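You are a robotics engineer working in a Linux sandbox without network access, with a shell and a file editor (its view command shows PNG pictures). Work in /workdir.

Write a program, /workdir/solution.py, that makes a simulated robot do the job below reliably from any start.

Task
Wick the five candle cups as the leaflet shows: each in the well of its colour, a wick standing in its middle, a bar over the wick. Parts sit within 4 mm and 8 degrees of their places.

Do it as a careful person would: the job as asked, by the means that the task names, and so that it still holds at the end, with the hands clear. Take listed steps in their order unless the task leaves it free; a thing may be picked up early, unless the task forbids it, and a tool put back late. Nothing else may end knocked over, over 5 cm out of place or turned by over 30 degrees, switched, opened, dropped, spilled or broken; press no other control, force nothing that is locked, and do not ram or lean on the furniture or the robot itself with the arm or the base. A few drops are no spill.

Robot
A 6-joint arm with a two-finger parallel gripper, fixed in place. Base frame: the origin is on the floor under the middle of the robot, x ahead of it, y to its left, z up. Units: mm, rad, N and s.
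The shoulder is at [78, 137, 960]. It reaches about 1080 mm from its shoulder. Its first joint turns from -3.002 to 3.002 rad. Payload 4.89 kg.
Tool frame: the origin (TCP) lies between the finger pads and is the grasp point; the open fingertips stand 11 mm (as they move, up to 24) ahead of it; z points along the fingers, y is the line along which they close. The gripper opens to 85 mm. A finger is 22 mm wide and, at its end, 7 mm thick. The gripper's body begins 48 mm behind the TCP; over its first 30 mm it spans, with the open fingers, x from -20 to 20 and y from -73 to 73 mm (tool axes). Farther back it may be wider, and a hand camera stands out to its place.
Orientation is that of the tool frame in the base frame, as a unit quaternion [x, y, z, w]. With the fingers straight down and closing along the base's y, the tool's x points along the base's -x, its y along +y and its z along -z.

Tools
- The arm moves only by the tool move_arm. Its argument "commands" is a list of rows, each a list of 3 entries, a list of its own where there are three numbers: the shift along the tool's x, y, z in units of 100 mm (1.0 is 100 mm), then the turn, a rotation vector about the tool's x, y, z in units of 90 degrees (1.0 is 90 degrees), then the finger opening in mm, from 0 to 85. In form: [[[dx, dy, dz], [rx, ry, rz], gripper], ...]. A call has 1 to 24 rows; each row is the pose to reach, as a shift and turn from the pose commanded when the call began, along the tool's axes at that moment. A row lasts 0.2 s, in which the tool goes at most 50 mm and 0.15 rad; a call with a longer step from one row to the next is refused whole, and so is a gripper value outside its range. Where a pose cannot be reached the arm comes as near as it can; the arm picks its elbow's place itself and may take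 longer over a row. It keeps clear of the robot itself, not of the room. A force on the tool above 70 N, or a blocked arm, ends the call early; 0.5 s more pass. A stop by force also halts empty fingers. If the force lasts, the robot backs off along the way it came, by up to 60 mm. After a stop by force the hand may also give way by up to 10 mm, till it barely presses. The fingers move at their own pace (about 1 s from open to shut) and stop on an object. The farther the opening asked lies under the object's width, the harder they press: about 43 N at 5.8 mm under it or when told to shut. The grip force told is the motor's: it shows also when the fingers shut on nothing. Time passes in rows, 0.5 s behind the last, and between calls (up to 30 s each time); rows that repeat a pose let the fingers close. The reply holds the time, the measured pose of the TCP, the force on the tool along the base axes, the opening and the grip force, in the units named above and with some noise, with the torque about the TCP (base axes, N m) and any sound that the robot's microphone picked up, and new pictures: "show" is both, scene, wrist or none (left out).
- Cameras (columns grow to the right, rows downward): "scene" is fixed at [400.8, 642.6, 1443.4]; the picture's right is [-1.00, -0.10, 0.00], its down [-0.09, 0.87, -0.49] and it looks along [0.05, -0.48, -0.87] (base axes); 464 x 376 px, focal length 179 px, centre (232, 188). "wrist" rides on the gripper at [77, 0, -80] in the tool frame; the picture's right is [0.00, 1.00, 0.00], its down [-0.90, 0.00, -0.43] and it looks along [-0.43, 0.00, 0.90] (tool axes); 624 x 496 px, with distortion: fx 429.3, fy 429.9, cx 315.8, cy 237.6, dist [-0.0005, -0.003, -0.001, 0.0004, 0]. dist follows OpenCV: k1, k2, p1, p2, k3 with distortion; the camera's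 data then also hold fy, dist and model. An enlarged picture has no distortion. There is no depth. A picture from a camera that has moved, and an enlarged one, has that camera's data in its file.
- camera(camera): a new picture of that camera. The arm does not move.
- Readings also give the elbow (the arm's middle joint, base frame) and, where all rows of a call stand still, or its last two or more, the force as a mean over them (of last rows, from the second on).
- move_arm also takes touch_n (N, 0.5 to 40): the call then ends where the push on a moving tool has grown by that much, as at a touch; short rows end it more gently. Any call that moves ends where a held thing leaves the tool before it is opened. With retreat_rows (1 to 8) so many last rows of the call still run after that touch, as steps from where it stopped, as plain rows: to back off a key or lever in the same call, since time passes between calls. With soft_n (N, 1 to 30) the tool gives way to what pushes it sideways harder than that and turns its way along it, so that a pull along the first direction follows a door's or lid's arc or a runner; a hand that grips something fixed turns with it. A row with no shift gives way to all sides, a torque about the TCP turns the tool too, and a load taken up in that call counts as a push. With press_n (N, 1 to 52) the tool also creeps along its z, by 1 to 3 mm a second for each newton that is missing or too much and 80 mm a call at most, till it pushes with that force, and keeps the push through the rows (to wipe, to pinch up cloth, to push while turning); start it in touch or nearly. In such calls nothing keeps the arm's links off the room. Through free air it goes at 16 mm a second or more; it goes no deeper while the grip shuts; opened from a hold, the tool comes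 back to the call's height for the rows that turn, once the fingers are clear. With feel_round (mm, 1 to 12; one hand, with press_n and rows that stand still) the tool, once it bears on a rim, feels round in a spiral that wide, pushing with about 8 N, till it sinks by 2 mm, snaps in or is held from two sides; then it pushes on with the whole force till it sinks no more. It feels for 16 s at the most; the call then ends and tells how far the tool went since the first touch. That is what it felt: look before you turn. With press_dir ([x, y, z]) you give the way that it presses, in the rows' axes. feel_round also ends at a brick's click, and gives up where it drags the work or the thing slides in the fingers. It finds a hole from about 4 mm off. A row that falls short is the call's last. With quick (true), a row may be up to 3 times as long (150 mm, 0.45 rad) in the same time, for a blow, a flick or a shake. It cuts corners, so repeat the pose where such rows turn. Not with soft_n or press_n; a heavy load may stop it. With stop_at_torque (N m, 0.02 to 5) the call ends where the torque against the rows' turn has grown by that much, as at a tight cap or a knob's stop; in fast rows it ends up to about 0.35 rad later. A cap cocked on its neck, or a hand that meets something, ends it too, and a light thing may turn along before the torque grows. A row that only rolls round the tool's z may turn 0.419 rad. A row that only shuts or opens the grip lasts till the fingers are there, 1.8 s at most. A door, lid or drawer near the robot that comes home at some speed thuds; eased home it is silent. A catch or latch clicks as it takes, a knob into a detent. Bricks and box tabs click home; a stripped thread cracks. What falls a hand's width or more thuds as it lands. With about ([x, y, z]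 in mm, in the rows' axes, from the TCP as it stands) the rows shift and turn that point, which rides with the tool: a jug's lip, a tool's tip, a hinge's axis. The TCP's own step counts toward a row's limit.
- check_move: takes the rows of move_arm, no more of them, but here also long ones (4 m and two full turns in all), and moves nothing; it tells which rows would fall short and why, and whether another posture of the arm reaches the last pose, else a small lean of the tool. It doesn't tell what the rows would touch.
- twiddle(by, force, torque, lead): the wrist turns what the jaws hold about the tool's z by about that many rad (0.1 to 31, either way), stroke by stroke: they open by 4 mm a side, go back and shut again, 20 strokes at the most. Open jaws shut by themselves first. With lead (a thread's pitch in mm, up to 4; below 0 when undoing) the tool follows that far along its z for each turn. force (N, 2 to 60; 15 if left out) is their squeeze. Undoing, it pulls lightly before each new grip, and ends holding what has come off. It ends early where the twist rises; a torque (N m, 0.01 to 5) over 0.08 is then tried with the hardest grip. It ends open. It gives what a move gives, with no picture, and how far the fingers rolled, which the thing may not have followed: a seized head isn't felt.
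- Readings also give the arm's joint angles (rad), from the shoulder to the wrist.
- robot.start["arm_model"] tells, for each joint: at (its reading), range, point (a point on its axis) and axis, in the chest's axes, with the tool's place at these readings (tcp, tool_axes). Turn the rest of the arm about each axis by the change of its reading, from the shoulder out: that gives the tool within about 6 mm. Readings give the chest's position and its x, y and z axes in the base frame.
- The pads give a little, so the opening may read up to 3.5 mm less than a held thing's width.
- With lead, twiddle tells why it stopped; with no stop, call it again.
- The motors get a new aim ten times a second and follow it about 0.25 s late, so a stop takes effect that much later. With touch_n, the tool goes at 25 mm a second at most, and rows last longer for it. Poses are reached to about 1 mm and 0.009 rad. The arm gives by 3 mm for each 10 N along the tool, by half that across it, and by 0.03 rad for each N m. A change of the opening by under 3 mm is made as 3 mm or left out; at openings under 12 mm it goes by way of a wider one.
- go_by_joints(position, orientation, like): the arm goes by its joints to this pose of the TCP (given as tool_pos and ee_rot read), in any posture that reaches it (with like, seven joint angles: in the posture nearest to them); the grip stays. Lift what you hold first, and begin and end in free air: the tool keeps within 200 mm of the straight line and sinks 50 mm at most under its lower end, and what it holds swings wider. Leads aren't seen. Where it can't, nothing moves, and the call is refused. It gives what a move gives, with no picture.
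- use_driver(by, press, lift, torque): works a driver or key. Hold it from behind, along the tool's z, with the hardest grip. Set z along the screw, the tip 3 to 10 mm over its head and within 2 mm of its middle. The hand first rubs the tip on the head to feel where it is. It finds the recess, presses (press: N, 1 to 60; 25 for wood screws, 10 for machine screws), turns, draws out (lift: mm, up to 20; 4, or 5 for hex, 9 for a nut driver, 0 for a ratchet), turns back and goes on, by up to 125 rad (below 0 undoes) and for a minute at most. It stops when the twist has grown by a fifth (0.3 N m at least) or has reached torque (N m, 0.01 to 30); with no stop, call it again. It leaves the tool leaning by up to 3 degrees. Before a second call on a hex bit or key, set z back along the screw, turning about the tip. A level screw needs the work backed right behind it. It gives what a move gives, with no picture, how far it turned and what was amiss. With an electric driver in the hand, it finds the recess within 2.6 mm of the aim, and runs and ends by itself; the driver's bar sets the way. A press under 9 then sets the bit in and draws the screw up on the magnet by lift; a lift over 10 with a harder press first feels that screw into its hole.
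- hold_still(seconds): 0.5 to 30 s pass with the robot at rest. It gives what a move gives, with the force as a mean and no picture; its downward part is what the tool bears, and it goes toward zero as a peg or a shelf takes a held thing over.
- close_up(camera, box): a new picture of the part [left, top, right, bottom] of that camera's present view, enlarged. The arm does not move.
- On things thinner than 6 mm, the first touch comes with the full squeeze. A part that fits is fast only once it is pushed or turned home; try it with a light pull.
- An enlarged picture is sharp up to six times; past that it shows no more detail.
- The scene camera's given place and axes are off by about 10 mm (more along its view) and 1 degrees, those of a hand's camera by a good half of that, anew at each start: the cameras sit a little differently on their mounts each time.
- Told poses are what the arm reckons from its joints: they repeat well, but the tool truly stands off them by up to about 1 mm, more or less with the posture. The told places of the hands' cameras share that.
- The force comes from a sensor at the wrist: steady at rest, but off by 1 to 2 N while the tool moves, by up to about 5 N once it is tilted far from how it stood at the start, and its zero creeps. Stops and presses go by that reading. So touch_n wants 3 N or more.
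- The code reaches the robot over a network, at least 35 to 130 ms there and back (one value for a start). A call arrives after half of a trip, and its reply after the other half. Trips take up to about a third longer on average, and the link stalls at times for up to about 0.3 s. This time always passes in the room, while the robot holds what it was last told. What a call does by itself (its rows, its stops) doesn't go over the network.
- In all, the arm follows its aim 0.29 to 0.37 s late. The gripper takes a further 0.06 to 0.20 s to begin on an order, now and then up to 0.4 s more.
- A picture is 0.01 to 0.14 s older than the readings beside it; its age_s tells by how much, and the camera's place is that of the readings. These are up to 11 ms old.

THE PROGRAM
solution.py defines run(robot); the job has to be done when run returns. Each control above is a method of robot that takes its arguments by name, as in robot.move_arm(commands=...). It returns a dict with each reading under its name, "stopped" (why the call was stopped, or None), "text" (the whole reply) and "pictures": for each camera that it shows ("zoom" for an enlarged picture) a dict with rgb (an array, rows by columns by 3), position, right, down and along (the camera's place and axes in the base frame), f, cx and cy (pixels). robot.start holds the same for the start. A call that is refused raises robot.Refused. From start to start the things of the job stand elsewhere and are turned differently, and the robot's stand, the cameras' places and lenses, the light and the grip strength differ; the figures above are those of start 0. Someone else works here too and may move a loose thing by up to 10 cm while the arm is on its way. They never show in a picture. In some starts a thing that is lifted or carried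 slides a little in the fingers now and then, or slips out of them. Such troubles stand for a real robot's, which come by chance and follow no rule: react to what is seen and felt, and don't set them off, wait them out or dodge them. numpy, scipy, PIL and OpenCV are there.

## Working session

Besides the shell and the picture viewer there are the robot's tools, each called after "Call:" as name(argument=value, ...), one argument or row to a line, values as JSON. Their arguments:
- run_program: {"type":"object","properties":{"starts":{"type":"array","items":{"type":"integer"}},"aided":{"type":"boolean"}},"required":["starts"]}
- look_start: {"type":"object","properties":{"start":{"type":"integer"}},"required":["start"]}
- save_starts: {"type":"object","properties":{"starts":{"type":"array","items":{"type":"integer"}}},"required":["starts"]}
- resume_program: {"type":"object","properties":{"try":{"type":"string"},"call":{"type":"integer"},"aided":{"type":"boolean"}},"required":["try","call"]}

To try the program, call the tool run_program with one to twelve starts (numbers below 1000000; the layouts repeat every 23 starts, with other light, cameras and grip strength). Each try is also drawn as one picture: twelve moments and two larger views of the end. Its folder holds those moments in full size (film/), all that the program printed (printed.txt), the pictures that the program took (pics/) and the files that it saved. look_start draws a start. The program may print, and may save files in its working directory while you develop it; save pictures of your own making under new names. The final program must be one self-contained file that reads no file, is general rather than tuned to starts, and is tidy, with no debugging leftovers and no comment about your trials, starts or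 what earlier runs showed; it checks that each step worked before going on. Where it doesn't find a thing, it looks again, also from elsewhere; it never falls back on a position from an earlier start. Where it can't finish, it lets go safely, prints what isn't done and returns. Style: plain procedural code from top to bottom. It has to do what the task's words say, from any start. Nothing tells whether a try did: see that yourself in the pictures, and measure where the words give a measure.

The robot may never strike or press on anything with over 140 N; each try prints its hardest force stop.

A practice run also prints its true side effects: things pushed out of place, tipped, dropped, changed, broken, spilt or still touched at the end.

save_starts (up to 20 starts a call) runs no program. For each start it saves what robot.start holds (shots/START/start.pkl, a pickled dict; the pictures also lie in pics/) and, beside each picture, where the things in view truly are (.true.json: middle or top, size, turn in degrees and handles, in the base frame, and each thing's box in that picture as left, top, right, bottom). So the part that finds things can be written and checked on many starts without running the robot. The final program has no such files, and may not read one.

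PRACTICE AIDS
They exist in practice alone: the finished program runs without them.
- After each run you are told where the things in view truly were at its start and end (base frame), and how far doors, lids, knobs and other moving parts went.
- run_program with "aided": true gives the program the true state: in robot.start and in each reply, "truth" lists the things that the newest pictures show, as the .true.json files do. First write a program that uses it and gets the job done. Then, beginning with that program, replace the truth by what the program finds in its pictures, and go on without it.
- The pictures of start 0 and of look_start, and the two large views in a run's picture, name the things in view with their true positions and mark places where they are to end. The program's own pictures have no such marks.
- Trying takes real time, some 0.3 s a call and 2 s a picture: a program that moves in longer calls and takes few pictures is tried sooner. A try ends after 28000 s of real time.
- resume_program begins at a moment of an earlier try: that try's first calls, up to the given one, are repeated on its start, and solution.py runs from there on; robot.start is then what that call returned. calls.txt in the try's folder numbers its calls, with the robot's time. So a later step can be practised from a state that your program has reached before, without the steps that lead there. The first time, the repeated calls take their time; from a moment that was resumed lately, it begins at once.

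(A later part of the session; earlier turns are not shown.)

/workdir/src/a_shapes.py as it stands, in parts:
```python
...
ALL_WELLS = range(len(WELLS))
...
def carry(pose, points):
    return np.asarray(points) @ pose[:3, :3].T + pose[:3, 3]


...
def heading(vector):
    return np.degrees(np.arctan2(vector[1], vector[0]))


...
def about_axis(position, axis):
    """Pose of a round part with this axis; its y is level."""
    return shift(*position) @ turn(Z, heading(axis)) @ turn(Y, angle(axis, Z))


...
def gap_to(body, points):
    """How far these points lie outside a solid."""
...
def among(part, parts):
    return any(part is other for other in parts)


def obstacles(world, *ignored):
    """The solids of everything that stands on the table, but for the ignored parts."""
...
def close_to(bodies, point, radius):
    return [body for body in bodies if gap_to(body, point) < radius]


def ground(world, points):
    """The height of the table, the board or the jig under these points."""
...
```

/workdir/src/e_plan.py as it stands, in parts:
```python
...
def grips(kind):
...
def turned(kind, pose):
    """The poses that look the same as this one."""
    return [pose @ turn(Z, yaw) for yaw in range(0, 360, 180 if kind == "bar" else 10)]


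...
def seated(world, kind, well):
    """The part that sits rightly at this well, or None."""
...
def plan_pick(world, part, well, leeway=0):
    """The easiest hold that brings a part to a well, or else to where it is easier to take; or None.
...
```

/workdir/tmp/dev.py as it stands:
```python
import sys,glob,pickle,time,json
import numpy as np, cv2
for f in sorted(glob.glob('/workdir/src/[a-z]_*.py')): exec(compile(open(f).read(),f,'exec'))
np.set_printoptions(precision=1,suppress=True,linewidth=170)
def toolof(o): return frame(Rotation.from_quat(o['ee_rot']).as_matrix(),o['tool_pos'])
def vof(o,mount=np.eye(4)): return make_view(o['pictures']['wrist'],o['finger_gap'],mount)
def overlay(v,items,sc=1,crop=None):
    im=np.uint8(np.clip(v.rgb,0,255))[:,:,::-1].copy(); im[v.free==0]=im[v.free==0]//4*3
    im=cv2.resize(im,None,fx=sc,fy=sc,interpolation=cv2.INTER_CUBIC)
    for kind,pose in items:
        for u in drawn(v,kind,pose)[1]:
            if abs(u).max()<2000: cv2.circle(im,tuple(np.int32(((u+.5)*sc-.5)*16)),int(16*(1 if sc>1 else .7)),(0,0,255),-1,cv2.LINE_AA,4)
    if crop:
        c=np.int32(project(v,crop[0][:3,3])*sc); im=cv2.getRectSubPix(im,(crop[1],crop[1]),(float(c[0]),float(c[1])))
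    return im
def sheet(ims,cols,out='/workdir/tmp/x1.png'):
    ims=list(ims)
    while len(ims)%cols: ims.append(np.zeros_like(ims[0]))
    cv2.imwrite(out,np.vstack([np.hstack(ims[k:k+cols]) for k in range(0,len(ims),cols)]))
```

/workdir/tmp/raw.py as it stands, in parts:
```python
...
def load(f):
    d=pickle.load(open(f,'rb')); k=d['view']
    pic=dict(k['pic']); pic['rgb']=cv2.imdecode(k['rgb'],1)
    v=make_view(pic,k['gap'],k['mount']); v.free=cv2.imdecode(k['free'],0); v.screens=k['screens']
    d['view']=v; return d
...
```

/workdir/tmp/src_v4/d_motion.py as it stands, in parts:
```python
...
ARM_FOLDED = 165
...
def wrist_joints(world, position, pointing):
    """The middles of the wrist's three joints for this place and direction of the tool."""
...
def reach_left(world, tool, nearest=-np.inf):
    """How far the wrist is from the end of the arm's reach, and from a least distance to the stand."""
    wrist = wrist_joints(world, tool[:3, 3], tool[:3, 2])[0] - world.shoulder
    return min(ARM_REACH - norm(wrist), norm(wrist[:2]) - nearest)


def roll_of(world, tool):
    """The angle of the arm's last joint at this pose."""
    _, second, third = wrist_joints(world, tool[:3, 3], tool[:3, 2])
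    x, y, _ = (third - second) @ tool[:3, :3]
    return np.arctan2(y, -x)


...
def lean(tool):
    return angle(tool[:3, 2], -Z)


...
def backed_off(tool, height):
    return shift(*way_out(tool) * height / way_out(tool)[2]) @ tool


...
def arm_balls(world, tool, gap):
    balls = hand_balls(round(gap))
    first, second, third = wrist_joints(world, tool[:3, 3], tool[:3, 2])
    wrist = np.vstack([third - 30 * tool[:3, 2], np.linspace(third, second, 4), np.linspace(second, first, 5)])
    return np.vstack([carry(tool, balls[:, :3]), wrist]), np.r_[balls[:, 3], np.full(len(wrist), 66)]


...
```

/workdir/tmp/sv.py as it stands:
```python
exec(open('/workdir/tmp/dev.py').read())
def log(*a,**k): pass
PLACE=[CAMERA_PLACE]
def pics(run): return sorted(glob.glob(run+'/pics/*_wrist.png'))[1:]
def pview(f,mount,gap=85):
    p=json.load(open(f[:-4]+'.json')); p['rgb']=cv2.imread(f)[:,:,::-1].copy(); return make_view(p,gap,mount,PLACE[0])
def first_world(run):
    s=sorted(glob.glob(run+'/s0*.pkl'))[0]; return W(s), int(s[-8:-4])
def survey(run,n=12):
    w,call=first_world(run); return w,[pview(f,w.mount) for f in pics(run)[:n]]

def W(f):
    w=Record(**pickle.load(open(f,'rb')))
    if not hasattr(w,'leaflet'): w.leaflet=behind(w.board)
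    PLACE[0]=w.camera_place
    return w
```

```bash
cd /workdir && grep -v ' stock \|parts:\|in cup\|   well\|mouth vote' runs/021_start12/log.txt | cut -c1-170 | grep -n 'STOP\|TROUBLE\|pick ' | head -60; ls runs/021_start12 | grep '^s' | tr '\n' ' '
```

```text
2:  16    45s pick cup [145.8 491.4 777. ] tilt 0 -> well 0 0 cost 0 grip 52/70 lean 0
3:  17    76s     pick cup mark 0.67 d [ 0.  -0.5  0. ] rot [ 0.  0. -0.] vs truth [-0.2 -1.   1. ] tilt 0/0
9:  25    92s pick cup [234.8 520.4 777. ] tilt 0 -> well 1 1 cost 0 grip 52/70 lean 0
10:  26    95s     pick cup mark 0.83 d [ 0.2 -0.3  0. ] rot [0. 0. 0.] vs truth [-0. -1.  1.] tilt 0/0
12:  29    99s STOP staged in row 6: the held thing left the tool [213.3, 588.8, 913.3] 65.9
13:  29   102s TROUBLE [213.4 588.  913.5] staged in row 6: the held thing left the tool
14:  34   112s pick cup [222.9 566.2 777. ] tilt 0 -> well 1 1 cost 0 grip 52/70 lean 0
15:  35   115s     pick cup mark 0.84 d [ 0.1 -0.3  0. ] rot [0. 0. 0.] vs truth [ 0.  -1.1  1. ] tilt 0/0
17:  38   119s STOP staged in row 3: the held thing left the tool [219.1, 578.5, 913.1] 65.9
18:  38   122s TROUBLE [219.  577.7 913.4] staged in row 3: the held thing left the tool
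19:  43   131s pick cup [226.5 562.7 777. ] tilt 0 -> well 1 1 cost 0 grip 52/70 lean 0
20:  44   135s     pick cup mark 0.82 d [ 0.3 -0.2  0. ] rot [ 0.  0. -0.] vs truth [-0.2 -0.5  1. ] tilt 0/0
26:  52   151s pick cup [-85.5 648.7 777. ] tilt 0 -> well 2 2 cost 0 grip 52/70 lean 0
27:  53   154s     pick cup mark 0.69 d [ 0.6 -0.7  0. ] rot [0. 0. 0.] vs truth [ 0.1 -0.9  1. ] tilt 0/0
33:  61   171s pick cup [-89.  499.3 777. ] tilt 0 -> well 3 3 cost 0 grip 52/70 lean 0
34:  62   174s     pick cup mark 0.81 d [-0.2 -0.3  0. ] rot [0. 0. 0.] vs truth [-0.2 -1.   1. ] tilt 0/0
40:  70   191s pick cup [-13.8 598.1 777. ] tilt 0 -> well 4 4 cost 0 grip 52/70 lean 0
41:  71   194s     pick cup mark 0.76 d [-0.3  0.1  0. ] rot [0. 0. 0.] vs truth [-0.1 -0.8  1. ] tilt 0/0
47:  83   223s pick wick [464.9 511.3 789.5] tilt 0 -> well 0 0 cost 0 grip 3/21 lean 0
48:  84   227s     pick wick mark 0.86 d [-0.1 -0.2  0. ] rot [0. 0. 0.] vs truth [-0.2 -0.9  0.5] tilt 0/0
55:  93   245s pick wick [494.9 456.4 789.5] tilt 0 -> well 1 1 cost 0 grip 3/21 lean 0
56:  94   249s     pick wick mark 0.86 d [-0.2 -0.3  0. ] rot [ 0.  0. -0.] vs truth [-0.2 -0.9  0.5] tilt 0/0
63: 103   267s pick wick [539.7 497.4 789.5] tilt 0 -> well 2 2 cost 0 grip 3/21 lean 0
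64: 104   271s     pick wick mark 0.84 d [ 0.4 -0.2  0. ] rot [0. 0. 0.] vs truth [ 0.2 -0.8  0.5] tilt 0/0
71: 113   289s pick wick [555.  456.5 789.5] tilt 0 -> well 3 3 cost 0 grip 3/21 lean 0
72: 114   293s     pick wick mark 0.86 d [-0.1 -0.3  0. ] rot [0. 0. 0.] vs truth [-0.2 -0.8  0.5] tilt 0/0
74: 117   297s STOP staged in row 4: the held thing left the tool [496.7, 519.5, 950.5] 17.9
75: 117   298s TROUBLE [496.6 518.7 950.8] staged in row 4: the held thing left the tool
76: 122   309s pick wick [525.1 485.1 789.5] tilt 0 -> well 3 3 cost 0 grip 3/21 lean 0
77: 123   315s     pick wick mark 0.85 d [0.4 0.2 0. ] rot [ 0.  0. -0.] vs truth [-0.5 -0.8  0.5] tilt 0/0
79: 126   319s STOP staged in row 4: the held thing left the tool [467.9, 548.0, 950.7] 17.9
80: 126   321s TROUBLE [468.  547.  950.7] staged in row 4: the held thing left the tool
81: 131   331s TROUBLE [472.7 473.8 995.8] no way to hold a wick
82: 135   346s pick wick [429.8 374.1 746.3] tilt 95 -> well 3 None cost 56 grip 3/21 lean 50
83: 137   354s     pick wick mark 0.76 d [ 0.2  0.7 -0.1] rot [-0.2 -3.7 -0. ] vs truth [ 0.  -0.2  0.2] tilt 91/96
86: 147   382s pick wick [344.  496.7 789.5] tilt 0 -> well 3 3 cost 0 grip 3/21 lean 0
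87: 148   385s     pick wick mark 0.86 d [-0.1  0.3  0. ] rot [0. 0. 0.] vs truth [-0.1 -1.1  0.5] tilt 0/0
94: 157   402s TROUBLE [294.5 703.8 898.7] no way to hold a wick
95: 161   415s TROUBLE [517.1 370.7 995.8] no way to hold a wick
96: 165   426s TROUBLE [518.7 370.8 996.1] no way to hold a wick
97: 169   441s TROUBLE [518.  370.6 994.9] no way to hold a wick
98: 173   455s TROUBLE [517.7 370.8 995.8] no way to hold a wick
99: 177   469s TROUBLE [517.7 370.7 995.9] no way to hold a wick
s0016.pkl s0034.pkl s0043.pkl s0083.pkl s0122.pkl s0131.pkl s0135.pkl s0147.pkl s0161.pkl s0165.pkl s0169.pkl s0173.pkl s0177.pkl s0181.pkl s0198.pkl s0201.pkl s0204.pkl s0207.pkl s0210.pkl s0213.pkl s0227.pkl s0230.pkl s0233.pkl s0236.pkl s0239.pkl s0242.pkl s0259.pkl s0262.pkl s0265.pkl s0268.pkl s0271.pkl s0274.pkl s0278.pkl s0295.pkl s0298.pkl s0301.pkl s0304.pkl s0307.pkl s0310.pkl s0324.pkl s0327.pkl s0330.pkl s0333.pkl s0336.pkl s0339.pkl s0356.pkl s0359.pkl s0362.pkl s0365.pkl s0368.pkl s0371.pkl s0375.pkl solution.py 
```

```bash
cd /workdir && cat > tmp/why.py <<'EOF'
exec(open('/workdir/tmp/sv.py').read())
def why(w,p,n=16):
    here=close_to(obstacles(w,p),p.pose[:3,3],380)
    start=p.pose if p.kind=='bar' else about_axis(p.pose[:3,3],p.pose[:3,2])
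    rows=[]
    for h in grips(p.kind):
        for pose in turned(p.kind,start):
            tool=pose@h.approach
            if lean(tool)>67 or abs(tool[2,1])>.65: continue
            sp=[reach_left(w,backed_off(tool,k),ARM_FOLDED) for k in (0,125)]
            if min(sp)<-25: continue
            worst=(99,)
            for height,gap in ((0,h.opening),(0,h.width),(25,h.opening),(55,h.opening)):
                pts,r=arm_balls(w,backed_off(tool,height),gap)
                g=pts[:,2]-r-ground(w,pts)
                worst=min(worst,(g.min(),'ground',height,(inv(tool)@np.r_[pts[np.argmin(g)],1])[:3].round().astype(int).tolist()))
                for k,b in enumerate(here): worst=min(worst,((gap_to(b,pts)-r).min()-b.margin,'body %s'%inv(b.inverse)[:3,3].round(),height,(inv(tool)@np.r_[pts[np.argmin(gap_to(b,pts)-r)],1])[:3].round().astype(int).tolist()))
            rows.append((worst[0],'w %d/%d cost %.0f lean %.0f dir %.0f reach %s roll %.1f'%(h.width,h.opening,h.cost,lean(tool),heading(tool[:3,2]),np.round(sp),roll_of(w,tool)),worst[1:]))
    for r in sorted(rows,key=lambda r:-r[0])[:n]: print('%.1f'%r[0],*r[1:])
def odd(w,kind):
    return [p for p in w.parts if p.kind==kind and not among(p,[seated(w,kind,k) for k in ALL_WELLS])]
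if __name__=='__main__' and len(sys.argv)>2:
    w=W(sys.argv[1])
    for p in odd(w,sys.argv[2]):
        print(p.kind,p.pose[:3,3],'axis',p.pose[:3,2].round(2).tolist(),'board',carry(inv(w.board),p.pose[:3,3]),'shoulder',w.shoulder,'board heading',heading(w.board[:3,0]))
        p.failed_tools=[]
        print([ (lambda pl: pl and (round(pl.cost),pl.well,round(lean(pl.tool))))(plan_pick(w,p,0,lee)) for lee in (0,2)])
        why(w,p,int(sys.argv[3]) if len(sys.argv)>3 else 10)
EOF
python tmp/why.py runs/021_start12/s0161.pkl wick; ls runs/021_start14 | grep '^s' | tr '\n' ' '; grep -n 'no way' runs/021_start14/log.txt | head -3;  grep -n 'no way' runs/021_start16/log.txt | head -3
```

```text
wick [526.3 443.5 752.3] axis [0.26, -0.96, -0.13] board [ 271.8 -141.2    2.8] shoulder [ 60.    0.2 959.9] board heading -0.038937181802720995
[None, None]
-1.2 w 3/21 cost 0 lean 62 dir 105 reach [292. 292.] roll 1.2 ('ground', 0, [-11, 2, 24])
-1.2 w 3/12 cost 6 lean 62 dir 105 reach [292. 292.] roll 1.2 ('ground', 0, [-11, 6, 24])
-2.0 w 3/21 cost 10 lean 62 dir 105 reach [293. 293.] roll 1.3 ('ground', 0, [-11, 2, 24])
-2.1 w 3/12 cost 16 lean 62 dir 105 reach [293. 293.] roll 1.3 ('ground', 0, [-11, 6, 24])
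-2.2 w 3/21 cost 10 lean 52 dir 105 reach [295. 295.] roll 1.5 ('ground', 0, [-11, 2, 24])
-2.3 w 3/12 cost 16 lean 52 dir 105 reach [295. 295.] roll 1.5 ('ground', 0, [-11, 6, 24])
-2.4 w 3/21 cost 10 lean 37 dir 105 reach [305. 305.] roll 1.6 ('ground', 0, [-11, 2, 24])
-2.6 w 3/12 cost 16 lean 37 dir 105 reach [305. 305.] roll 1.6 ('ground', 0, [-11, 6, 24])
-2.6 w 3/21 cost 10 lean 7 dir 105 reach [298. 272.] roll 1.8 ('ground', 0, [-11, 2, 24])
-2.8 w 3/12 cost 16 lean 7 dir 105 reach [298. 272.] roll 1.8 ('ground', 0, [-11, 6, 24])
s0016.pkl s0025.pkl s0034.pkl s0052.pkl s0066.pkl s0097.pkl s0106.pkl s0125.pkl s0159.pkl s0163.pkl s0167.pkl s0171.pkl s0175.pkl s0179.pkl s0183.pkl s0200.pkl s0203.pkl s0206.pkl s0209.pkl s0212.pkl s0215.pkl s0229.pkl s0232.pkl s0235.pkl s0238.pkl s0241.pkl s0244.pkl s0261.pkl s0264.pkl s0267.pkl s0270.pkl s0273.pkl s0276.pkl s0280.pkl s0297.pkl s0300.pkl s0303.pkl s0306.pkl s0309.pkl s0312.pkl s0326.pkl s0329.pkl s0332.pkl s0335.pkl s0338.pkl s0341.pkl s0358.pkl s0361.pkl s0364.pkl s0367.pkl s0370.pkl s0373.pkl s0377.pkl solution.py 185: 155   397s TROUBLE [142.9 700.1 899.7] no way to hold a wick
191: 159   409s TROUBLE [228.9 446.7 995.6] no way to hold a wick
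197: 163   421s TROUBLE [228.3 446.  995.8] no way to hold a wick
270: 230   605s TROUBLE [356.2 414.  995. ] no way to hold a bar
287: 249   692s TROUBLE [341.  645.6 889.7] no way to hold a bar
290: 254   729s TROUBLE [574.  667.1 979.6] no way to hold a bar
```

View /workdir/runs/021_start12/d0161_stock.jpg

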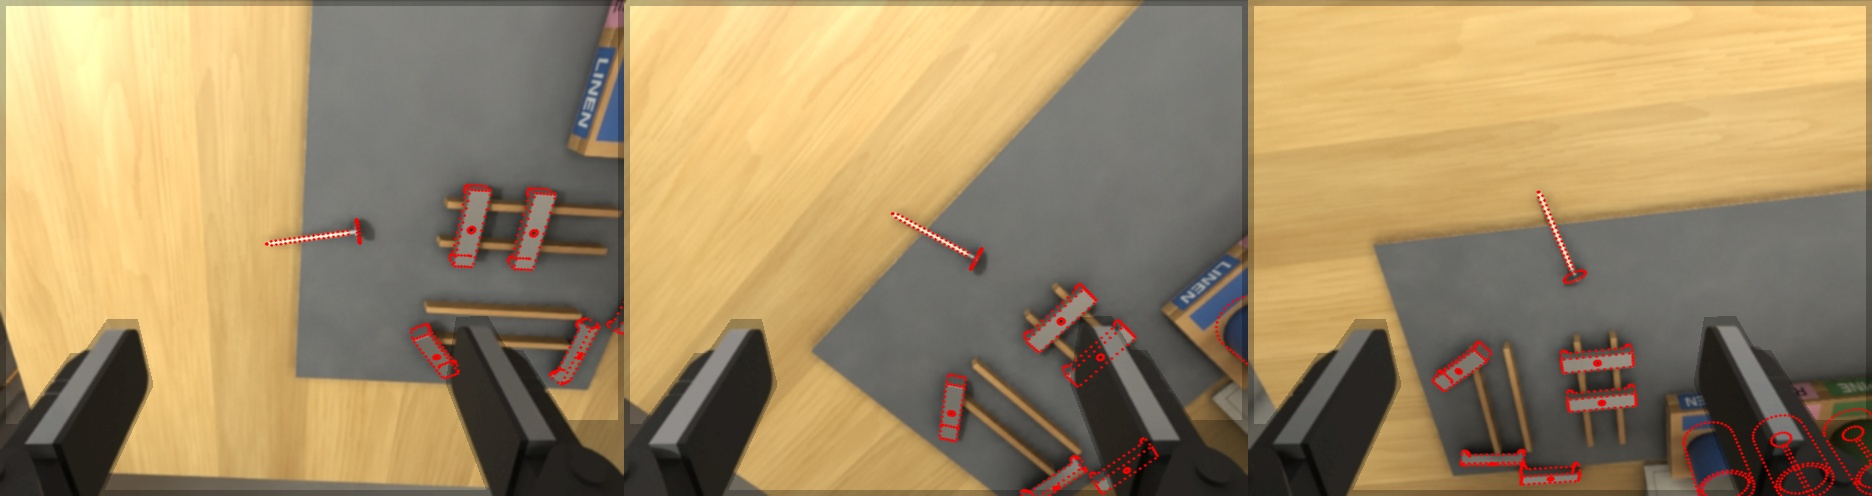

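```bash
cd /workdir && python tmp/why.py runs/021_start14/s0159.pkl wick 8; grep -v ' stock \|parts:\|in cup\|   well\|mouth vote' runs/021_start16/log.txt | cut -c1-170 | sed -n '/ 22[0-9]  /,$p' | head -50; ls runs/021_start16 | grep '^s' | tr '\n' ' '
```

```text
wick [197.6 513.2 755.1] axis [-0.44, -0.89, -0.09] board [ 91.7 -71.5   5.7] shoulder [ 60.3  -0.1 959.8] board heading -0.07560984244178522
[None, None]
0.9 w 3/21 cost 10 lean 50 dir 64 reach [78. 78.] roll 3.1 ('ground', 0, [-11, 2, 24])
0.8 w 3/12 cost 16 lean 50 dir 64 reach [78. 78.] roll 3.1 ('ground', 0, [-11, 6, 24])
0.7 w 3/21 cost 10 lean 35 dir 64 reach [113. 113.] roll 3.1 ('ground', 0, [-11, 2, 24])
0.6 w 3/12 cost 16 lean 35 dir 64 reach [113. 113.] roll 3.1 ('ground', 0, [-11, 6, 24])
0.6 w 3/21 cost 10 lean 5 dir 64 reach [227. 227.] roll 3.1 ('ground', 0, [-11, 2, 24])
0.4 w 3/12 cost 16 lean 5 dir 64 reach [227. 227.] roll 3.1 ('ground', 0, [-11, 6, 24])
-1.4 w 3/21 cost 10 lean 60 dir 64 reach [65. 65.] roll 3.1 ('ground', 0, [-100, -5, -242])
-1.4 w 3/12 cost 16 lean 60 dir 64 reach [65. 65.] roll 3.1 ('ground', 0, [-100, -5, -242])
 220   580s     pick bar mark 0.92 d [0.  0.2 0.4] rot [ 0.5 -0.9  0.3] vs truth [0.8 0.2 0.4] tilt 180/180
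 222   584s   grip missed -0.9 gap 66.1 force 24 None
 224   592s     hold bar mark 0.79 d [-0.1 -0.   0.4] rot [-0.5 -0.3 -0.3] vs truth [ 0.3 -0.4  0.6] tilt 89/90
 230   605s TROUBLE [356.2 414.  995. ] no way to hold a bar
 234   641s pick bar [343.8 486.1 756.3] tilt 90 -> well 3 3 cost 54 grip 66/84 lean 55
 236   649s     pick bar mark 0.63 d [ 1.8 -0.5 -0. ] rot [12.5 -0.2  1.9] vs truth [ 2.6 -0.3 -0.8] tilt 103/90
 236   649s pick bar [345.6 485.7 756.2] tilt 102 -> well 3 None cost 47 grip 66/84 lean 42
 238   662s     pick bar mark 0.83 d [-1.4  0.1  0.6] rot [-10.9  -0.1  -1.3] vs truth [ 1.2 -0.2 -0.2] tilt 92/90
 238   662s pick bar [344.2 485.8 756.8] tilt 91 -> well 3 3 cost 56 grip 66/84 lean 56
 240   673s     pick bar mark 0.67 d [-0.5  0.1 -0. ] rot [-2.   0.3 -0.5] vs truth [ 0.7 -0.1 -0.2] tilt 90/90
 242   676s   grip missed 0.0 gap 66.1 force 21 None
 244   683s     hold bar mark 0.77 d [ 1.   0.  -0.1] rot [-0.6  0.1  0.4] vs truth [0.7 0.4 0.7] tilt 1/1
 244   683s     target cup mark 0.65 d [-0.4  0.2  0. ] rot [-0. -0. -0.] vs truth [ 0.1  0.1 -0. ] tilt 0/0
 244   683s     target wick mark 0.88 d [-1.3  0.6 -0. ] rot [-0. -0. -0.] vs truth [-0.7  0.  -0. ] tilt 0/0
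 246   687s   put missed 1.0 off [-0.   0.6] force [-1.2, 0.7, 2.5] stopped in row 3: the force on the tool 
 249   692s     left bar mark 0.82 d [-2.1  0.6  0. ] rot [ 0.  -0.1  0. ] vs truth [-0.6 -0.5 -0.5] tilt 0/0
 249   692s TROUBLE [341.  645.6 889.7] no way to hold a bar
 254   729s TROUBLE [574.  667.1 979.6] no way to hold a bar
 258   766s TROUBLE [573.7 666.5 979.6] no way to hold a bar
 262   806s TROUBLE [573.8 667.3 979.2] no way to hold a bar
 266   846s TROUBLE [573.5 666.8 979.4] no way to hold a bar
 270   886s TROUBLE [573.9 667.3 979.5] no way to hold a bar
 291   976s INSPECT 0
 294  1000s INSPECT 1
 297  1018s INSPECT 2
 300  1037s INSPECT 3
 303  1055s INSPECT 4
 313  1101s SHORT rm can: row 1 (row 1: the arm would meet the robot's body; short by 13.0 mm and 0.052 rad) [250.1, 262.5, 1005.2]
 314  1102s SHORT rm can: row 1 (row 1: the arm would meet the robot's body; short by 38.0 mm and 0.052 rad) [250.1, 262.5, 1005.1]
 315  1103s SHORT rm can: row 1 (row 1: the arm would meet the robot's body; short by 41.0 mm and 0.052 rad) [250.1, 262.5, 1005.1]
 316  1104s SHORT rm can: row 1 (row 1: the arm would meet the robot's body; short by 39.0 mm and 0.035 rad) [249.9, 263.6, 1005.2]
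 317  1105s SHORT rm can: row 1 (row 1: the arm would meet the robot's body; short by 41.0 mm and 0.105 rad) [249.9, 263.6, 1005.2]
 320  1115s INSPECT 0
 323  1136s INSPECT 1
 326  1154s INSPECT 2
 329  1173s INSPECT 3
 332  1190s INSPECT 4
 350  1252s CAP
s0016.pkl s0034.pkl s0043.pkl s0083.pkl s0092.pkl s0101.pkl s0152.pkl s0166.pkl s0194.pkl s0203.pkl s0208.pkl s0230.pkl s0234.pkl s0254.pkl s0258.pkl s0262.pkl s0266.pkl s0270.pkl s0274.pkl s0291.pkl s0294.pkl s0297.pkl s0300.pkl s0303.pkl s0306.pkl s0320.pkl s0323.pkl s0326.pkl s0329.pkl s0332.pkl s0335.pkl solution.py 
```

View /workdir/runs/021_start14/d0159_stock.jpg

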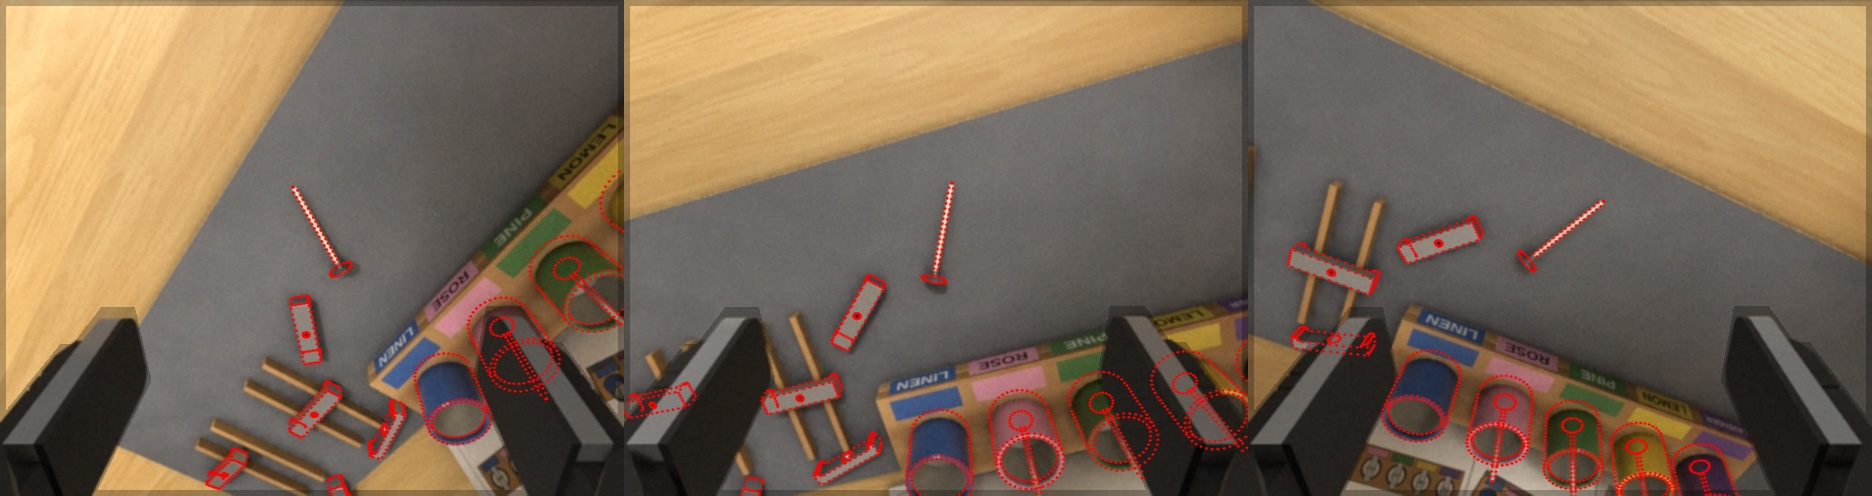

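```bash
cd /workdir && python tmp/why.py runs/021_start16/s0254.pkl bar 10; grep -v ' stock \|parts:\|in cup\|   well\|mouth vote' runs/021_start18/log.txt | cut -c1-200 | grep -n 'STOP\|TROUBLE\|pick bar \[\|SHORT\|arrival\|left bar' | head -50
```

```text
bar [558.9 779.1 746.3] axis [0.01, -0.02, 1.0] board [302.3 210.1  -3.2] shoulder [ 59.9   0.1 960. ] board heading -0.5665573834694876
[None, None]
1.1 w 66/84 cost 16 lean 16 dir 138 reach [ 8. -6.] roll -1.7 ('body [294. 870. 860.]', 0, [-11, 49, 11])
0.9 w 66/75 cost 22 lean 16 dir 138 reach [ 8. -6.] roll -1.7 ('body [294. 870. 860.]', 0, [-11, 44, 14])
0.5 w 66/84 cost 10 lean 36 dir 139 reach [ 9. -1.] roll 1.4 ('body [294. 870. 860.]', 0, [11, -40, 17])
0.5 w 66/84 cost 10 lean 36 dir 139 reach [ 9. -1.] roll -1.8 ('body [294. 870. 860.]', 0, [-11, 40, 17])
0.5 w 66/75 cost 16 lean 36 dir 139 reach [ 9. -1.] roll 1.4 ('body [294. 870. 860.]', 0, [11, -40, 17])
0.5 w 66/75 cost 16 lean 36 dir 139 reach [ 9. -1.] roll -1.8 ('body [294. 870. 860.]', 0, [-11, 40, 17])
0.1 w 66/75 cost 16 lean 16 dir 138 reach [ 8. -6.] roll -1.7 ('body [294. 870. 860.]', 0, [-11, 45, 14])
0.1 w 66/84 cost 16 lean 26 dir 138 reach [10. -3.] roll 1.4 ('ground', 0, [-11, -40, 17])
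0.1 w 66/84 cost 16 lean 26 dir 138 reach [10. -3.] roll -1.7 ('ground', 0, [11, 40, 17])
0.1 w 66/75 cost 22 lean 26 dir 138 reach [10. -3.] roll 1.4 ('ground', 0, [-11, -40, 17])
5:  20    78s STOP staged in row 5: the held thing left the tool [87.9, 664.4, 913.4] 65.6
6:  20    80s TROUBLE [ 88.  663.6 913.5] staged in row 5: the held thing left the tool
34:  71   210s STOP staged in row 5: the held thing left the tool [56.4, 492.3, 919.5] 66.9
35:  71   212s TROUBLE [ 56.7 491.4 919.3] staged in row 5: the held thing left the tool
61: 112   306s STOP staged in row 4: the held thing left the tool [358.7, 522.4, 952.7] 18.0
62: 112   308s TROUBLE [359.3 521.7 952.7] staged in row 4: the held thing left the tool
90: 151   393s STOP staged in row 3: the held thing left the tool [532.9, 492.7, 951.4] 18.0
91: 151   395s TROUBLE [533.5 492.  951.5] staged in row 3: the held thing left the tool
100: 170   440s pick bar [505.2 670.3 763.7] tilt 12 -> well 0 0 cost 4 grip 16/34 lean 12
102: 171   445s pick bar [505.4 669.  763.7] tilt 0 -> well 0 0 cost 2 grip 16/34 lean 0
105: 175   451s STOP staged in row 22: the held thing left the tool [78.5, 693.3, 895.8] 29.7
106: 175   456s TROUBLE [ 79.  692.6 895.9] staged in row 22: the held thing left the tool
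108: 183   483s pick bar [505.3 569.2 763.2] tilt 1 -> well 1 1 cost 2 grip 16/34 lean 1
115: 193   510s     left bar mark 0.73 d [0.9 0.2 0. ] rot [ 0. -0. -0.] vs truth [ 0.4 -1.1  0.3] tilt 0/0
116: 193   510s pick bar [528.  725.2 753.3] tilt 8 -> well 2 2 cost 21 grip 16/34 lean 19
119: 197   518s STOP staged in row 4: the held thing left the tool [529.1, 742.5, 837.0] 16.1
120: 197   518s SHORT rm can: row 2 (row 2: joint 3 at its end (1 is at the shoulder); short by 21.0 mm and 0.0 rad) [529.1, 742.5, 837.0]
121: 197   519s TROUBLE [529.  741.7 836.5] staged in row 4: the held thing left the tool
122: 199   520s SHORT rm can: row 1 (row 1: joint 3 at its end (1 is at the shoulder); short by 10.0 mm and 0.0 rad) [528.6, 742.1, 846.0]
123: 200   521s SHORT rm can: row 1 (row 1: joint 3 at its end (1 is at the shoulder); short by 31.0 mm and 0.0 rad) [528.7, 741.6, 855.7]
124: 201   523s SHORT rm can: row 1 (row 1: joint 3 at its end (1 is at the shoulder); short by 21.0 mm and 0.0 rad) [528.6, 741.6, 865.3]
125: 202   524s SHORT rm can: row 1 (row 1: joint 3 at its end (1 is at the shoulder); short by 11.0 mm and 0.0 rad) [528.7, 741.8, 874.7]
126: 202   525s pick bar [523.  731.8 755.5] tilt 90 -> well 2 None cost 15 grip 8/26 lean 4
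127: 203   525s SHORT rm can: row 1 (row 1: joint 3 at its end (1 is at the shoulder); short by 9.0 mm and 0.0 rad) [528.4, 741.7, 882.6]
128: 203   540s   arrival off 77.3 23.7
129: 203   540s TROUBLE [528.6 740.9 882.6] the arm falls short
130: 207   551s pick bar [631.6 594.9 762.7] tilt 11 -> well 2 2 cost 11 grip 66/84 lean 11
137: 216   572s     left bar mark 0.85 d [ 1.2  0.8 -0. ] rot [-0.  -0.   0.1] vs truth [-0.3 -1.5  0.3] tilt 0/0
138: 216   572s pick bar [596.9 721.9 753.7] tilt 8 -> well 3 3 cost 3 grip 16/34 lean 11
145: 225   592s     left bar mark 0.80 d [ 0.6  0.4 -0. ] rot [-0.   0.   0.1] vs truth [ 0.1 -0.9  0.3] tilt 0/0
146: 225   592s pick bar [527.7 731.2 758.6] tilt 110 -> well 4 None cost 20 grip 8/26 lean 20
150: 235   625s pick bar [346.2 499.2 757.2] tilt 90 -> well 4 4 cost 57 grip 66/84 lean 55
152: 236   632s pick bar [347.7 499.4 757.2] tilt 103 -> well 4 None cost 41 grip 66/84 lean 43
154: 238   645s pick bar [346.5 499.3 757.7] tilt 91 -> well 4 4 cost 59 grip 66/84 lean 56
156: 241   655s STOP stopped in row 4: the arm was blocked (forearm on something outside); the commanded pose is now the measured one [333.4, 501.5, 796.3] 85.1
157: 241   658s TROUBLE [333.6 500.8 796.1] the fingers met something on their way to a bar
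158: 242   658s SHORT rm can: row 5 (row 5: the arm would meet the robot's body; short by 24.0 mm and 0.0 rad) [333.3, 501.5, 880.6]
159: 243   659s SHORT rm can: row 1 (row 1: the arm would meet the robot's body; short by 24.0 mm and 0.0 rad) [333.3, 501.5, 880.5]
160: 244   660s SHORT rm can: row 1 (row 1: the arm would meet the robot's body; short by 7.0 mm and 0.14 rad) [333.3, 501.5, 880.5]
161: 245   661s SHORT rm can: row 1 (row 1: the arm would meet the robot's body; short by 7.0 mm and 0.14 rad) [333.3, 501.5, 880.5]
162: 246   662s SHORT rm can: row 1 (row 1: the arm would meet the robot's body; short by 25.0 mm and 0.0 rad) [333.3, 501.5, 880.5]
163: 247   663s SHORT rm can: row 1 (row 1: the arm would meet the robot's body; short by 8.0 mm and 0.14 rad) [333.3, 501.5, 880.5]
164: 248   664s SHORT rm can: row 1 (row 1: the arm would meet the robot's body; short by 25.0 mm and 0.0 rad) [333.3, 501.5, 880.5]
165: 248   665s pick bar [346.2 499.1 757.1] tilt 90 -> well 4 4 cost 67 grip 66/84 lean 45
166: 249   665s SHORT rm can: row 1 (row 1: the arm would meet the robot's body; short by 25.0 mm and 0.0 rad) [333.3, 501.5, 880.5]
167: 250   676s SHORT rm can: row 1 (row 1: the arm would meet the robot's body; short by 1.0 mm and 0.14 rad) [333.3, 501.5, 880.5]
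168: 251   677s SHORT rm can: row 1 (row 1: the arm would meet the robot's body; short by 4.0 mm and 0.14 rad) [333.3, 501.5, 880.5]
169: 252   678s SHORT rm can: row 1 (row 1: the arm would meet the robot's body; short by 4.0 mm and 0.14 rad) [333.3, 501.5, 880.5]
170: 252   679s   arrival off 80.0 22.9
171: 252   679s TROUBLE [333.7 500.5 880.7] the arm falls short
```

View /workdir/runs/021_start16/d0254_stock.jpg

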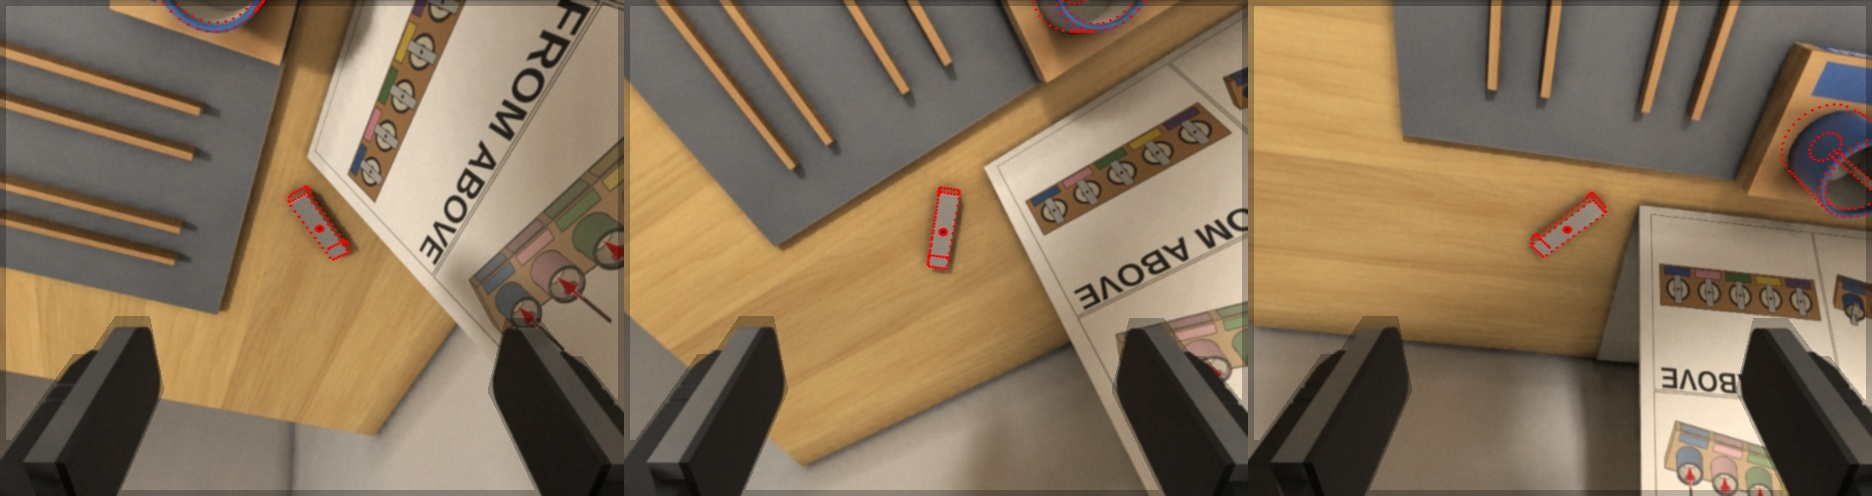

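```bash
cd /workdir && ls runs/021_start18 | grep -v '^[ds]0' ; sed -n '192,206p' runs/021_start18/calls.txt | cut -c1-260; python - <<'EOF'
import pickle
s=pickle.load(open('/workdir/shots/18/start.pkl','rb'))
print(s['arm_model'])
print([k for k in s])
EOF
```

```text
calls.txt
film
film.png
log.txt
pics
printed.txt
solution.py
192 508.2 s move_arm
193 509.9 s move_arm
194 514.7 s move_arm
195 516.7 s move_arm
196 518.0 s move_arm
197 519.2 s move_arm
198 520.5 s move_arm
199 521.4 s move_arm
200 523.0 s move_arm
201 524.0 s move_arm
202 524.9 s move_arm
203 540.0 s move_arm
204 541.1 s move_arm
205 546.0 s move_arm
206 548.6 s move_arm
{'at': [0.93881, -0.13875, 0.0, 1.9799, 1.84132, 1.5708, 0.93829], 'range': [[-2.96706, 2.96706], [-1.65806, 1.95477], [0.0, 0.0], [0.03491, 2.86234], [-1.15192, 4.76475], [-2.96706, 2.96706], [-3.05433, 3.05433]], 'point': [[60.0, 0.0, 0.0], [-51.3, 81.5, 0.0], [-51.3, 81.5, 0.0], [19.6, -43.3, 420.9], [242.8, 261.5, 316.2], [140.3, 336.5, 316.2], [199.4, 417.2, 216.2]], 'axis': [[0.0, 0.0, 1.0], [-0.8069, 0.5907, 0.0], [0.0, 0.0, 0.0], [-0.8069, 0.5907, 0.0], [0.8069, -0.5907, 0.0], [-0.5907, -0.8069, -0.0001], [0.0001, 0.0, -1.0]], 'slides': [False, False, False, False, False, False, False], 'tcp': [199.4, 417.2, 74.2], 'tool_axes': [[-1.0, -0.0006, -0.0001], [-0.0006, 1.0, 0.0], [0.0001, 0.0, -1.0]]}
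['stopped', 'text', 't', 'tool_pos', 'ee_rot', 'force', 'moment', 'finger_gap', 'grasp_force', 'joint angles', 'elbow', 'chest position', 'chest axes', 'pictures', 'arm_model']
```

```bash
cd /workdir && sed -n '/^ 193 /,/^ 207 /p' runs/021_start18/log.txt | cut -c1-220; ls runs/021_start18/film
```

```text
 193   510s     left bar mark 0.73 d [0.9 0.2 0. ] rot [ 0. -0. -0.] vs truth [ 0.4 -1.1  0.3] tilt 0/0
 193   510s      in cup: standing 0.67 leaning 0.71 tilt 1
 193   510s pick bar [528.  725.2 753.3] tilt 8 -> well 2 2 cost 21 grip 16/34 lean 19
 194   515s     pick bar mark 0.81 d [-0.5 -0.   0. ] rot [ 5.3  0.5 -0.3] vs truth [ 0.4 -0.8  0.3] tilt 12/11
 196   518s   grip missed 0.3 gap 16.1 force 14 None
 197   518s STOP staged in row 4: the held thing left the tool [529.1, 742.5, 837.0] 16.1
 197   518s SHORT rm can: row 2 (row 2: joint 3 at its end (1 is at the shoulder); short by 21.0 mm and 0.0 rad) [529.1, 742.5, 837.0]
 197   519s TROUBLE [529.  741.7 836.5] staged in row 4: the held thing left the tool
 199   520s SHORT rm can: row 1 (row 1: joint 3 at its end (1 is at the shoulder); short by 10.0 mm and 0.0 rad) [528.6, 742.1, 846.0]
 200   521s SHORT rm can: row 1 (row 1: joint 3 at its end (1 is at the shoulder); short by 31.0 mm and 0.0 rad) [528.7, 741.6, 855.7]
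 201   523s SHORT rm can: row 1 (row 1: joint 3 at its end (1 is at the shoulder); short by 21.0 mm and 0.0 rad) [528.6, 741.6, 865.3]
 202   524s SHORT rm can: row 1 (row 1: joint 3 at its end (1 is at the shoulder); short by 11.0 mm and 0.0 rad) [528.7, 741.8, 874.7]
 202   525s parts: b(596,722,753 t6 0.70) b(631,594,762 t11 0.71) c0(111,690,790 t0 0.74) c1(183,690,790 t0 0.70) c2(255,690,790 t0 0.72) c3(327,690,790 t0 0.78) c4(398,690,790 t0 0.74) w(111,690,809 t0 0.79) w(183,691,8
 202   525s pick bar [523.  731.8 755.5] tilt 90 -> well 2 None cost 15 grip 8/26 lean 4
 203   525s SHORT rm can: row 1 (row 1: joint 3 at its end (1 is at the shoulder); short by 9.0 mm and 0.0 rad) [528.4, 741.7, 882.6]
 203   540s   arrival off 77.3 23.7
 203   540s TROUBLE [528.6 740.9 882.6] the arm falls short
 207   551s stock bar [596.7 722.3 753.1] -> [596.9 721.9 753.7] tilt 8.1 mark 0.70
00_0s.png
01_40s.png
02_105s.png
03_151s.png
04_217s.png
05_305s.png
06_382s.png
07_540s.png
08_757s.png
09_934s.png
10_1115s.png
11_1251s.png
```

```bash
cd /workdir && python - <<'EOF'
import cv2,numpy as np
ims=[cv2.imread('runs/021_start18/film/'+f) for f in ('06_382s.png','07_540s.png','08_757s.png','09_934s.png')]
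print(ims[0].shape)
ims=[cv2.resize(i,None,fx=800/i.shape[1],fy=800/i.shape[1]) for i in ims]
cv2.imwrite('tmp/x1.png',np.vstack([np.hstack(ims[:2]),np.hstack(ims[2:])]))
EOF
cat > tmp/t50.py <<'EOF'
exec(open('/workdir/tmp/sv.py').read())
w=W('runs/021_start18/s0202.pkl')
t=w.tool
print(t.round(3), lean(t), heading(t[:3,2]), reach_left(w,t), roll_of(w,t))
print(wrist_joints(w,t[:3,3],t[:3,2]), w.shoulder)
EOF
python tmp/t50.py; grep -c SHORT runs/0*/log.txt | grep -v ':0'
```

```text
(400, 640, 3)
[[  0.7  -0.6  -0.3 529. ]
 [ -0.6  -0.8   0.1 740.7]
 [ -0.3   0.2  -0.9 874.5]
 [  0.    0.    0.    1. ]] 20.02720572085408 167.3394956629341 -1.1802511416100288 -1.7152661028030514
(array([ 632.8,  558.5, 1121.3]), array([ 539.6,  654.1, 1121.3]), array([ 609.8,  722.6, 1101.8])) [ 60.1  -0.1 959.9]
runs/017_start88/log.txt:7
runs/019_start1/log.txt:1
runs/019_start11/log.txt:3
runs/019_start15/log.txt:12
runs/019_start4/log.txt:7
runs/019_start5/log.txt:7
runs/021_start10/log.txt:2
runs/021_start12/log.txt:8
runs/021_start14/log.txt:14
runs/021_start16/log.txt:5
runs/021_start18/log.txt:125
runs/021_start20/log.txt:3
runs/021_start6/log.txt:1
runs/021_start9/log.txt:18
```

View /workdir/tmp/x1.png

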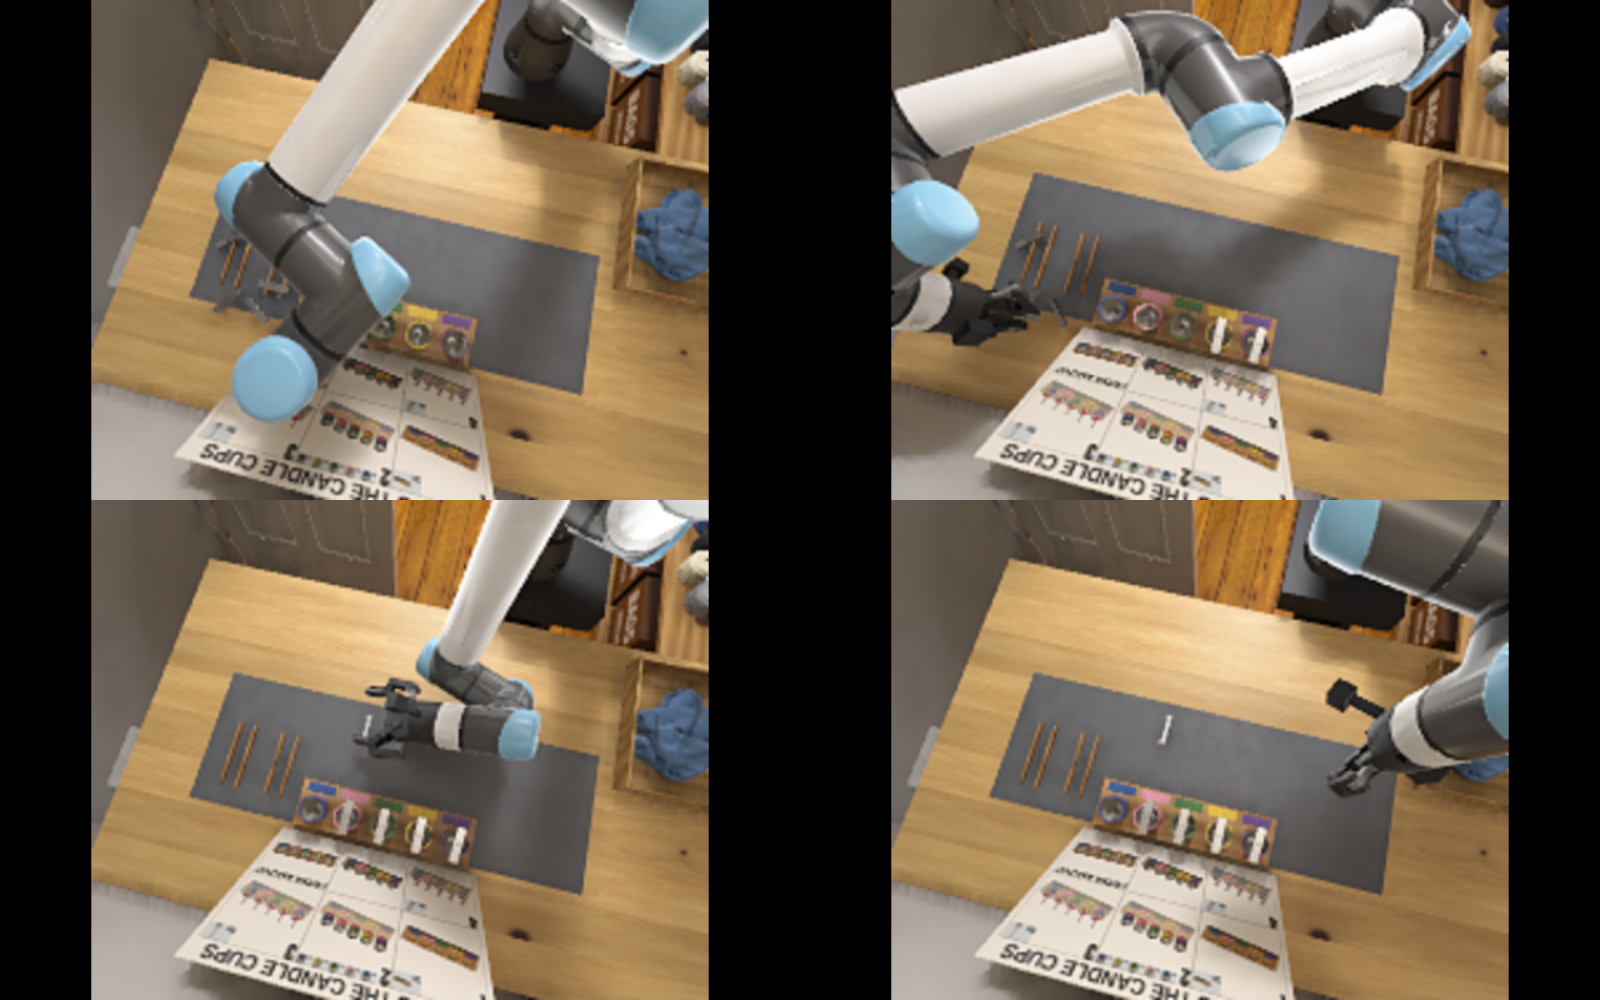

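```bash
cd /workdir && cp solution.py tmp/dev_solution.py && cat > solution.py <<'EOF'
def run(robot):
    s = robot.start
    print(s['text'][:900])
    r = robot.check_move(commands=[[[0,0,-1.0],[0,0,0],85]])
    print(r['text'][:900])
EOF
```

```text
(no output)
```

Call:
resume_program(
  try="021_start18",
  call=241,
)

```text
start 18: the program ran to its end; ended at 658 s after 1 calls; force stops 0; side effects: none; picture: runs/022_start18/film.png
truly, at the start (base frame, mm): pouring jig middle [255.0, 684.0, 762.0], turned 0.0 degrees; candle cup middle [17.0, 580.0, 776.0], turned 94.0 degrees; tabbed wick middle [419.0, 462.0, 789.0], turned 60.0 degrees; centring bar middle [505.0, 570.0, 763.0], turned 0.0 degrees; candle cup middle [114.0, 536.0, 776.0], turned -111.0 degrees; tabbed wick middle [495.0, 457.0, 789.0], turned 0.0 degrees; centring bar middle [631.0, 596.0, 762.0], turned 38.0 degrees; candle cup middle [240.0, 515.0, 776.0], turned -115.0 degrees; tabbed wick middle [555.0, 457.0, 789.0], turned 0.0 degrees; centring bar middle [527.0, 726.0, 753.0], turned 144.0 degrees; candle cup middle [-39.0, 422.0, 774.0], turned 19.0 degrees; tabbed wick middle [465.0, 512.0, 789.0], turned 0.0 degrees; centring bar middle [597.0, 723.0, 753.0], turned -125.0 degrees; candle cup middle [-114.0, 523.0, 776.0], turned -129.0 degrees; tabbed wick middle [525.0, 512.0, 789.0], turned 0.0 degrees; centring bar middle [505.0, 670.0, 763.0], turned 0.0 degrees
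truly, at the end (base frame, mm): pouring jig middle [255.0, 684.0, 762.0], turned 0.0 degrees; candle cup middle [111.0, 691.0, 790.0], turned -10.0 degrees; centring bar middle [184.0, 692.0, 820.0], turned 90.0 degrees; candle cup middle [183.0, 692.0, 790.0], turned -81.0 degrees; centring bar middle [257.0, 693.0, 820.0], turned 90.0 degrees; candle cup middle [255.0, 691.0, 790.0], turned -75.0 degrees; tabbed wick middle [398.0, 693.0, 809.0], turned 20.0 degrees; centring bar middle [345.0, 500.0, 757.0], turned 89.0 degrees; candle cup middle [327.0, 692.0, 790.0], turned -45.0 degrees; tabbed wick middle [110.0, 692.0, 809.0], turned 40.0 degrees; centring bar middle [328.0, 692.0, 820.0], turned -90.0 degrees; candle cup middle [398.0, 692.0, 790.0], turned 160.0 degrees; centring bar middle [108.0, 692.0, 820.0], turned 85.0 degrees; candle board middle [255.0, 585.0, 750.0], turned 0.0 degrees; candle leaflet middle [255.0, 845.0, 873.0], turned 0.0 degrees
t: 657.6
tool_pos: [333.4, 501.4, 796.3]
ee_rot: [0.828, -0.007, 0.56, 0.002]
force: [-2.7, 1.3, -1.3]
moment: [0.04, -0.32, -0.03]
finger_gap: 85.1
grasp_force: 0.1
joint angles: [1.206, 0.951, 0.0, 2.019, 3.683, 2.628, -2.347]
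elbow: [177.2, 326.1, 1207.0]
joints allow a turn about the tool's z of: [5.411, -0.698]
the forearm leant on something, up to 68 N
chest position: [0.1, -0.1, 959.9]
chest axes: [[1.0, 0.0, 0.0], [0.0, 1.0, 0.0], [0.0, 0.0, 1.0]]
hardest press of base, trunk or arm so far: 67 N
stops so far: 1
stopped in row 4: the arm was blocked (forearm on something outside); the commanded pose is now the measured one
would fall short: row 1 (row 1: the arm would meet the robot's body; short by 90.0 mm and 0.0 rad; no clear posture reaches the last pose from here; it does with the tool turned by [0.105, 0.0, 0.244] rad about the base axes)
```

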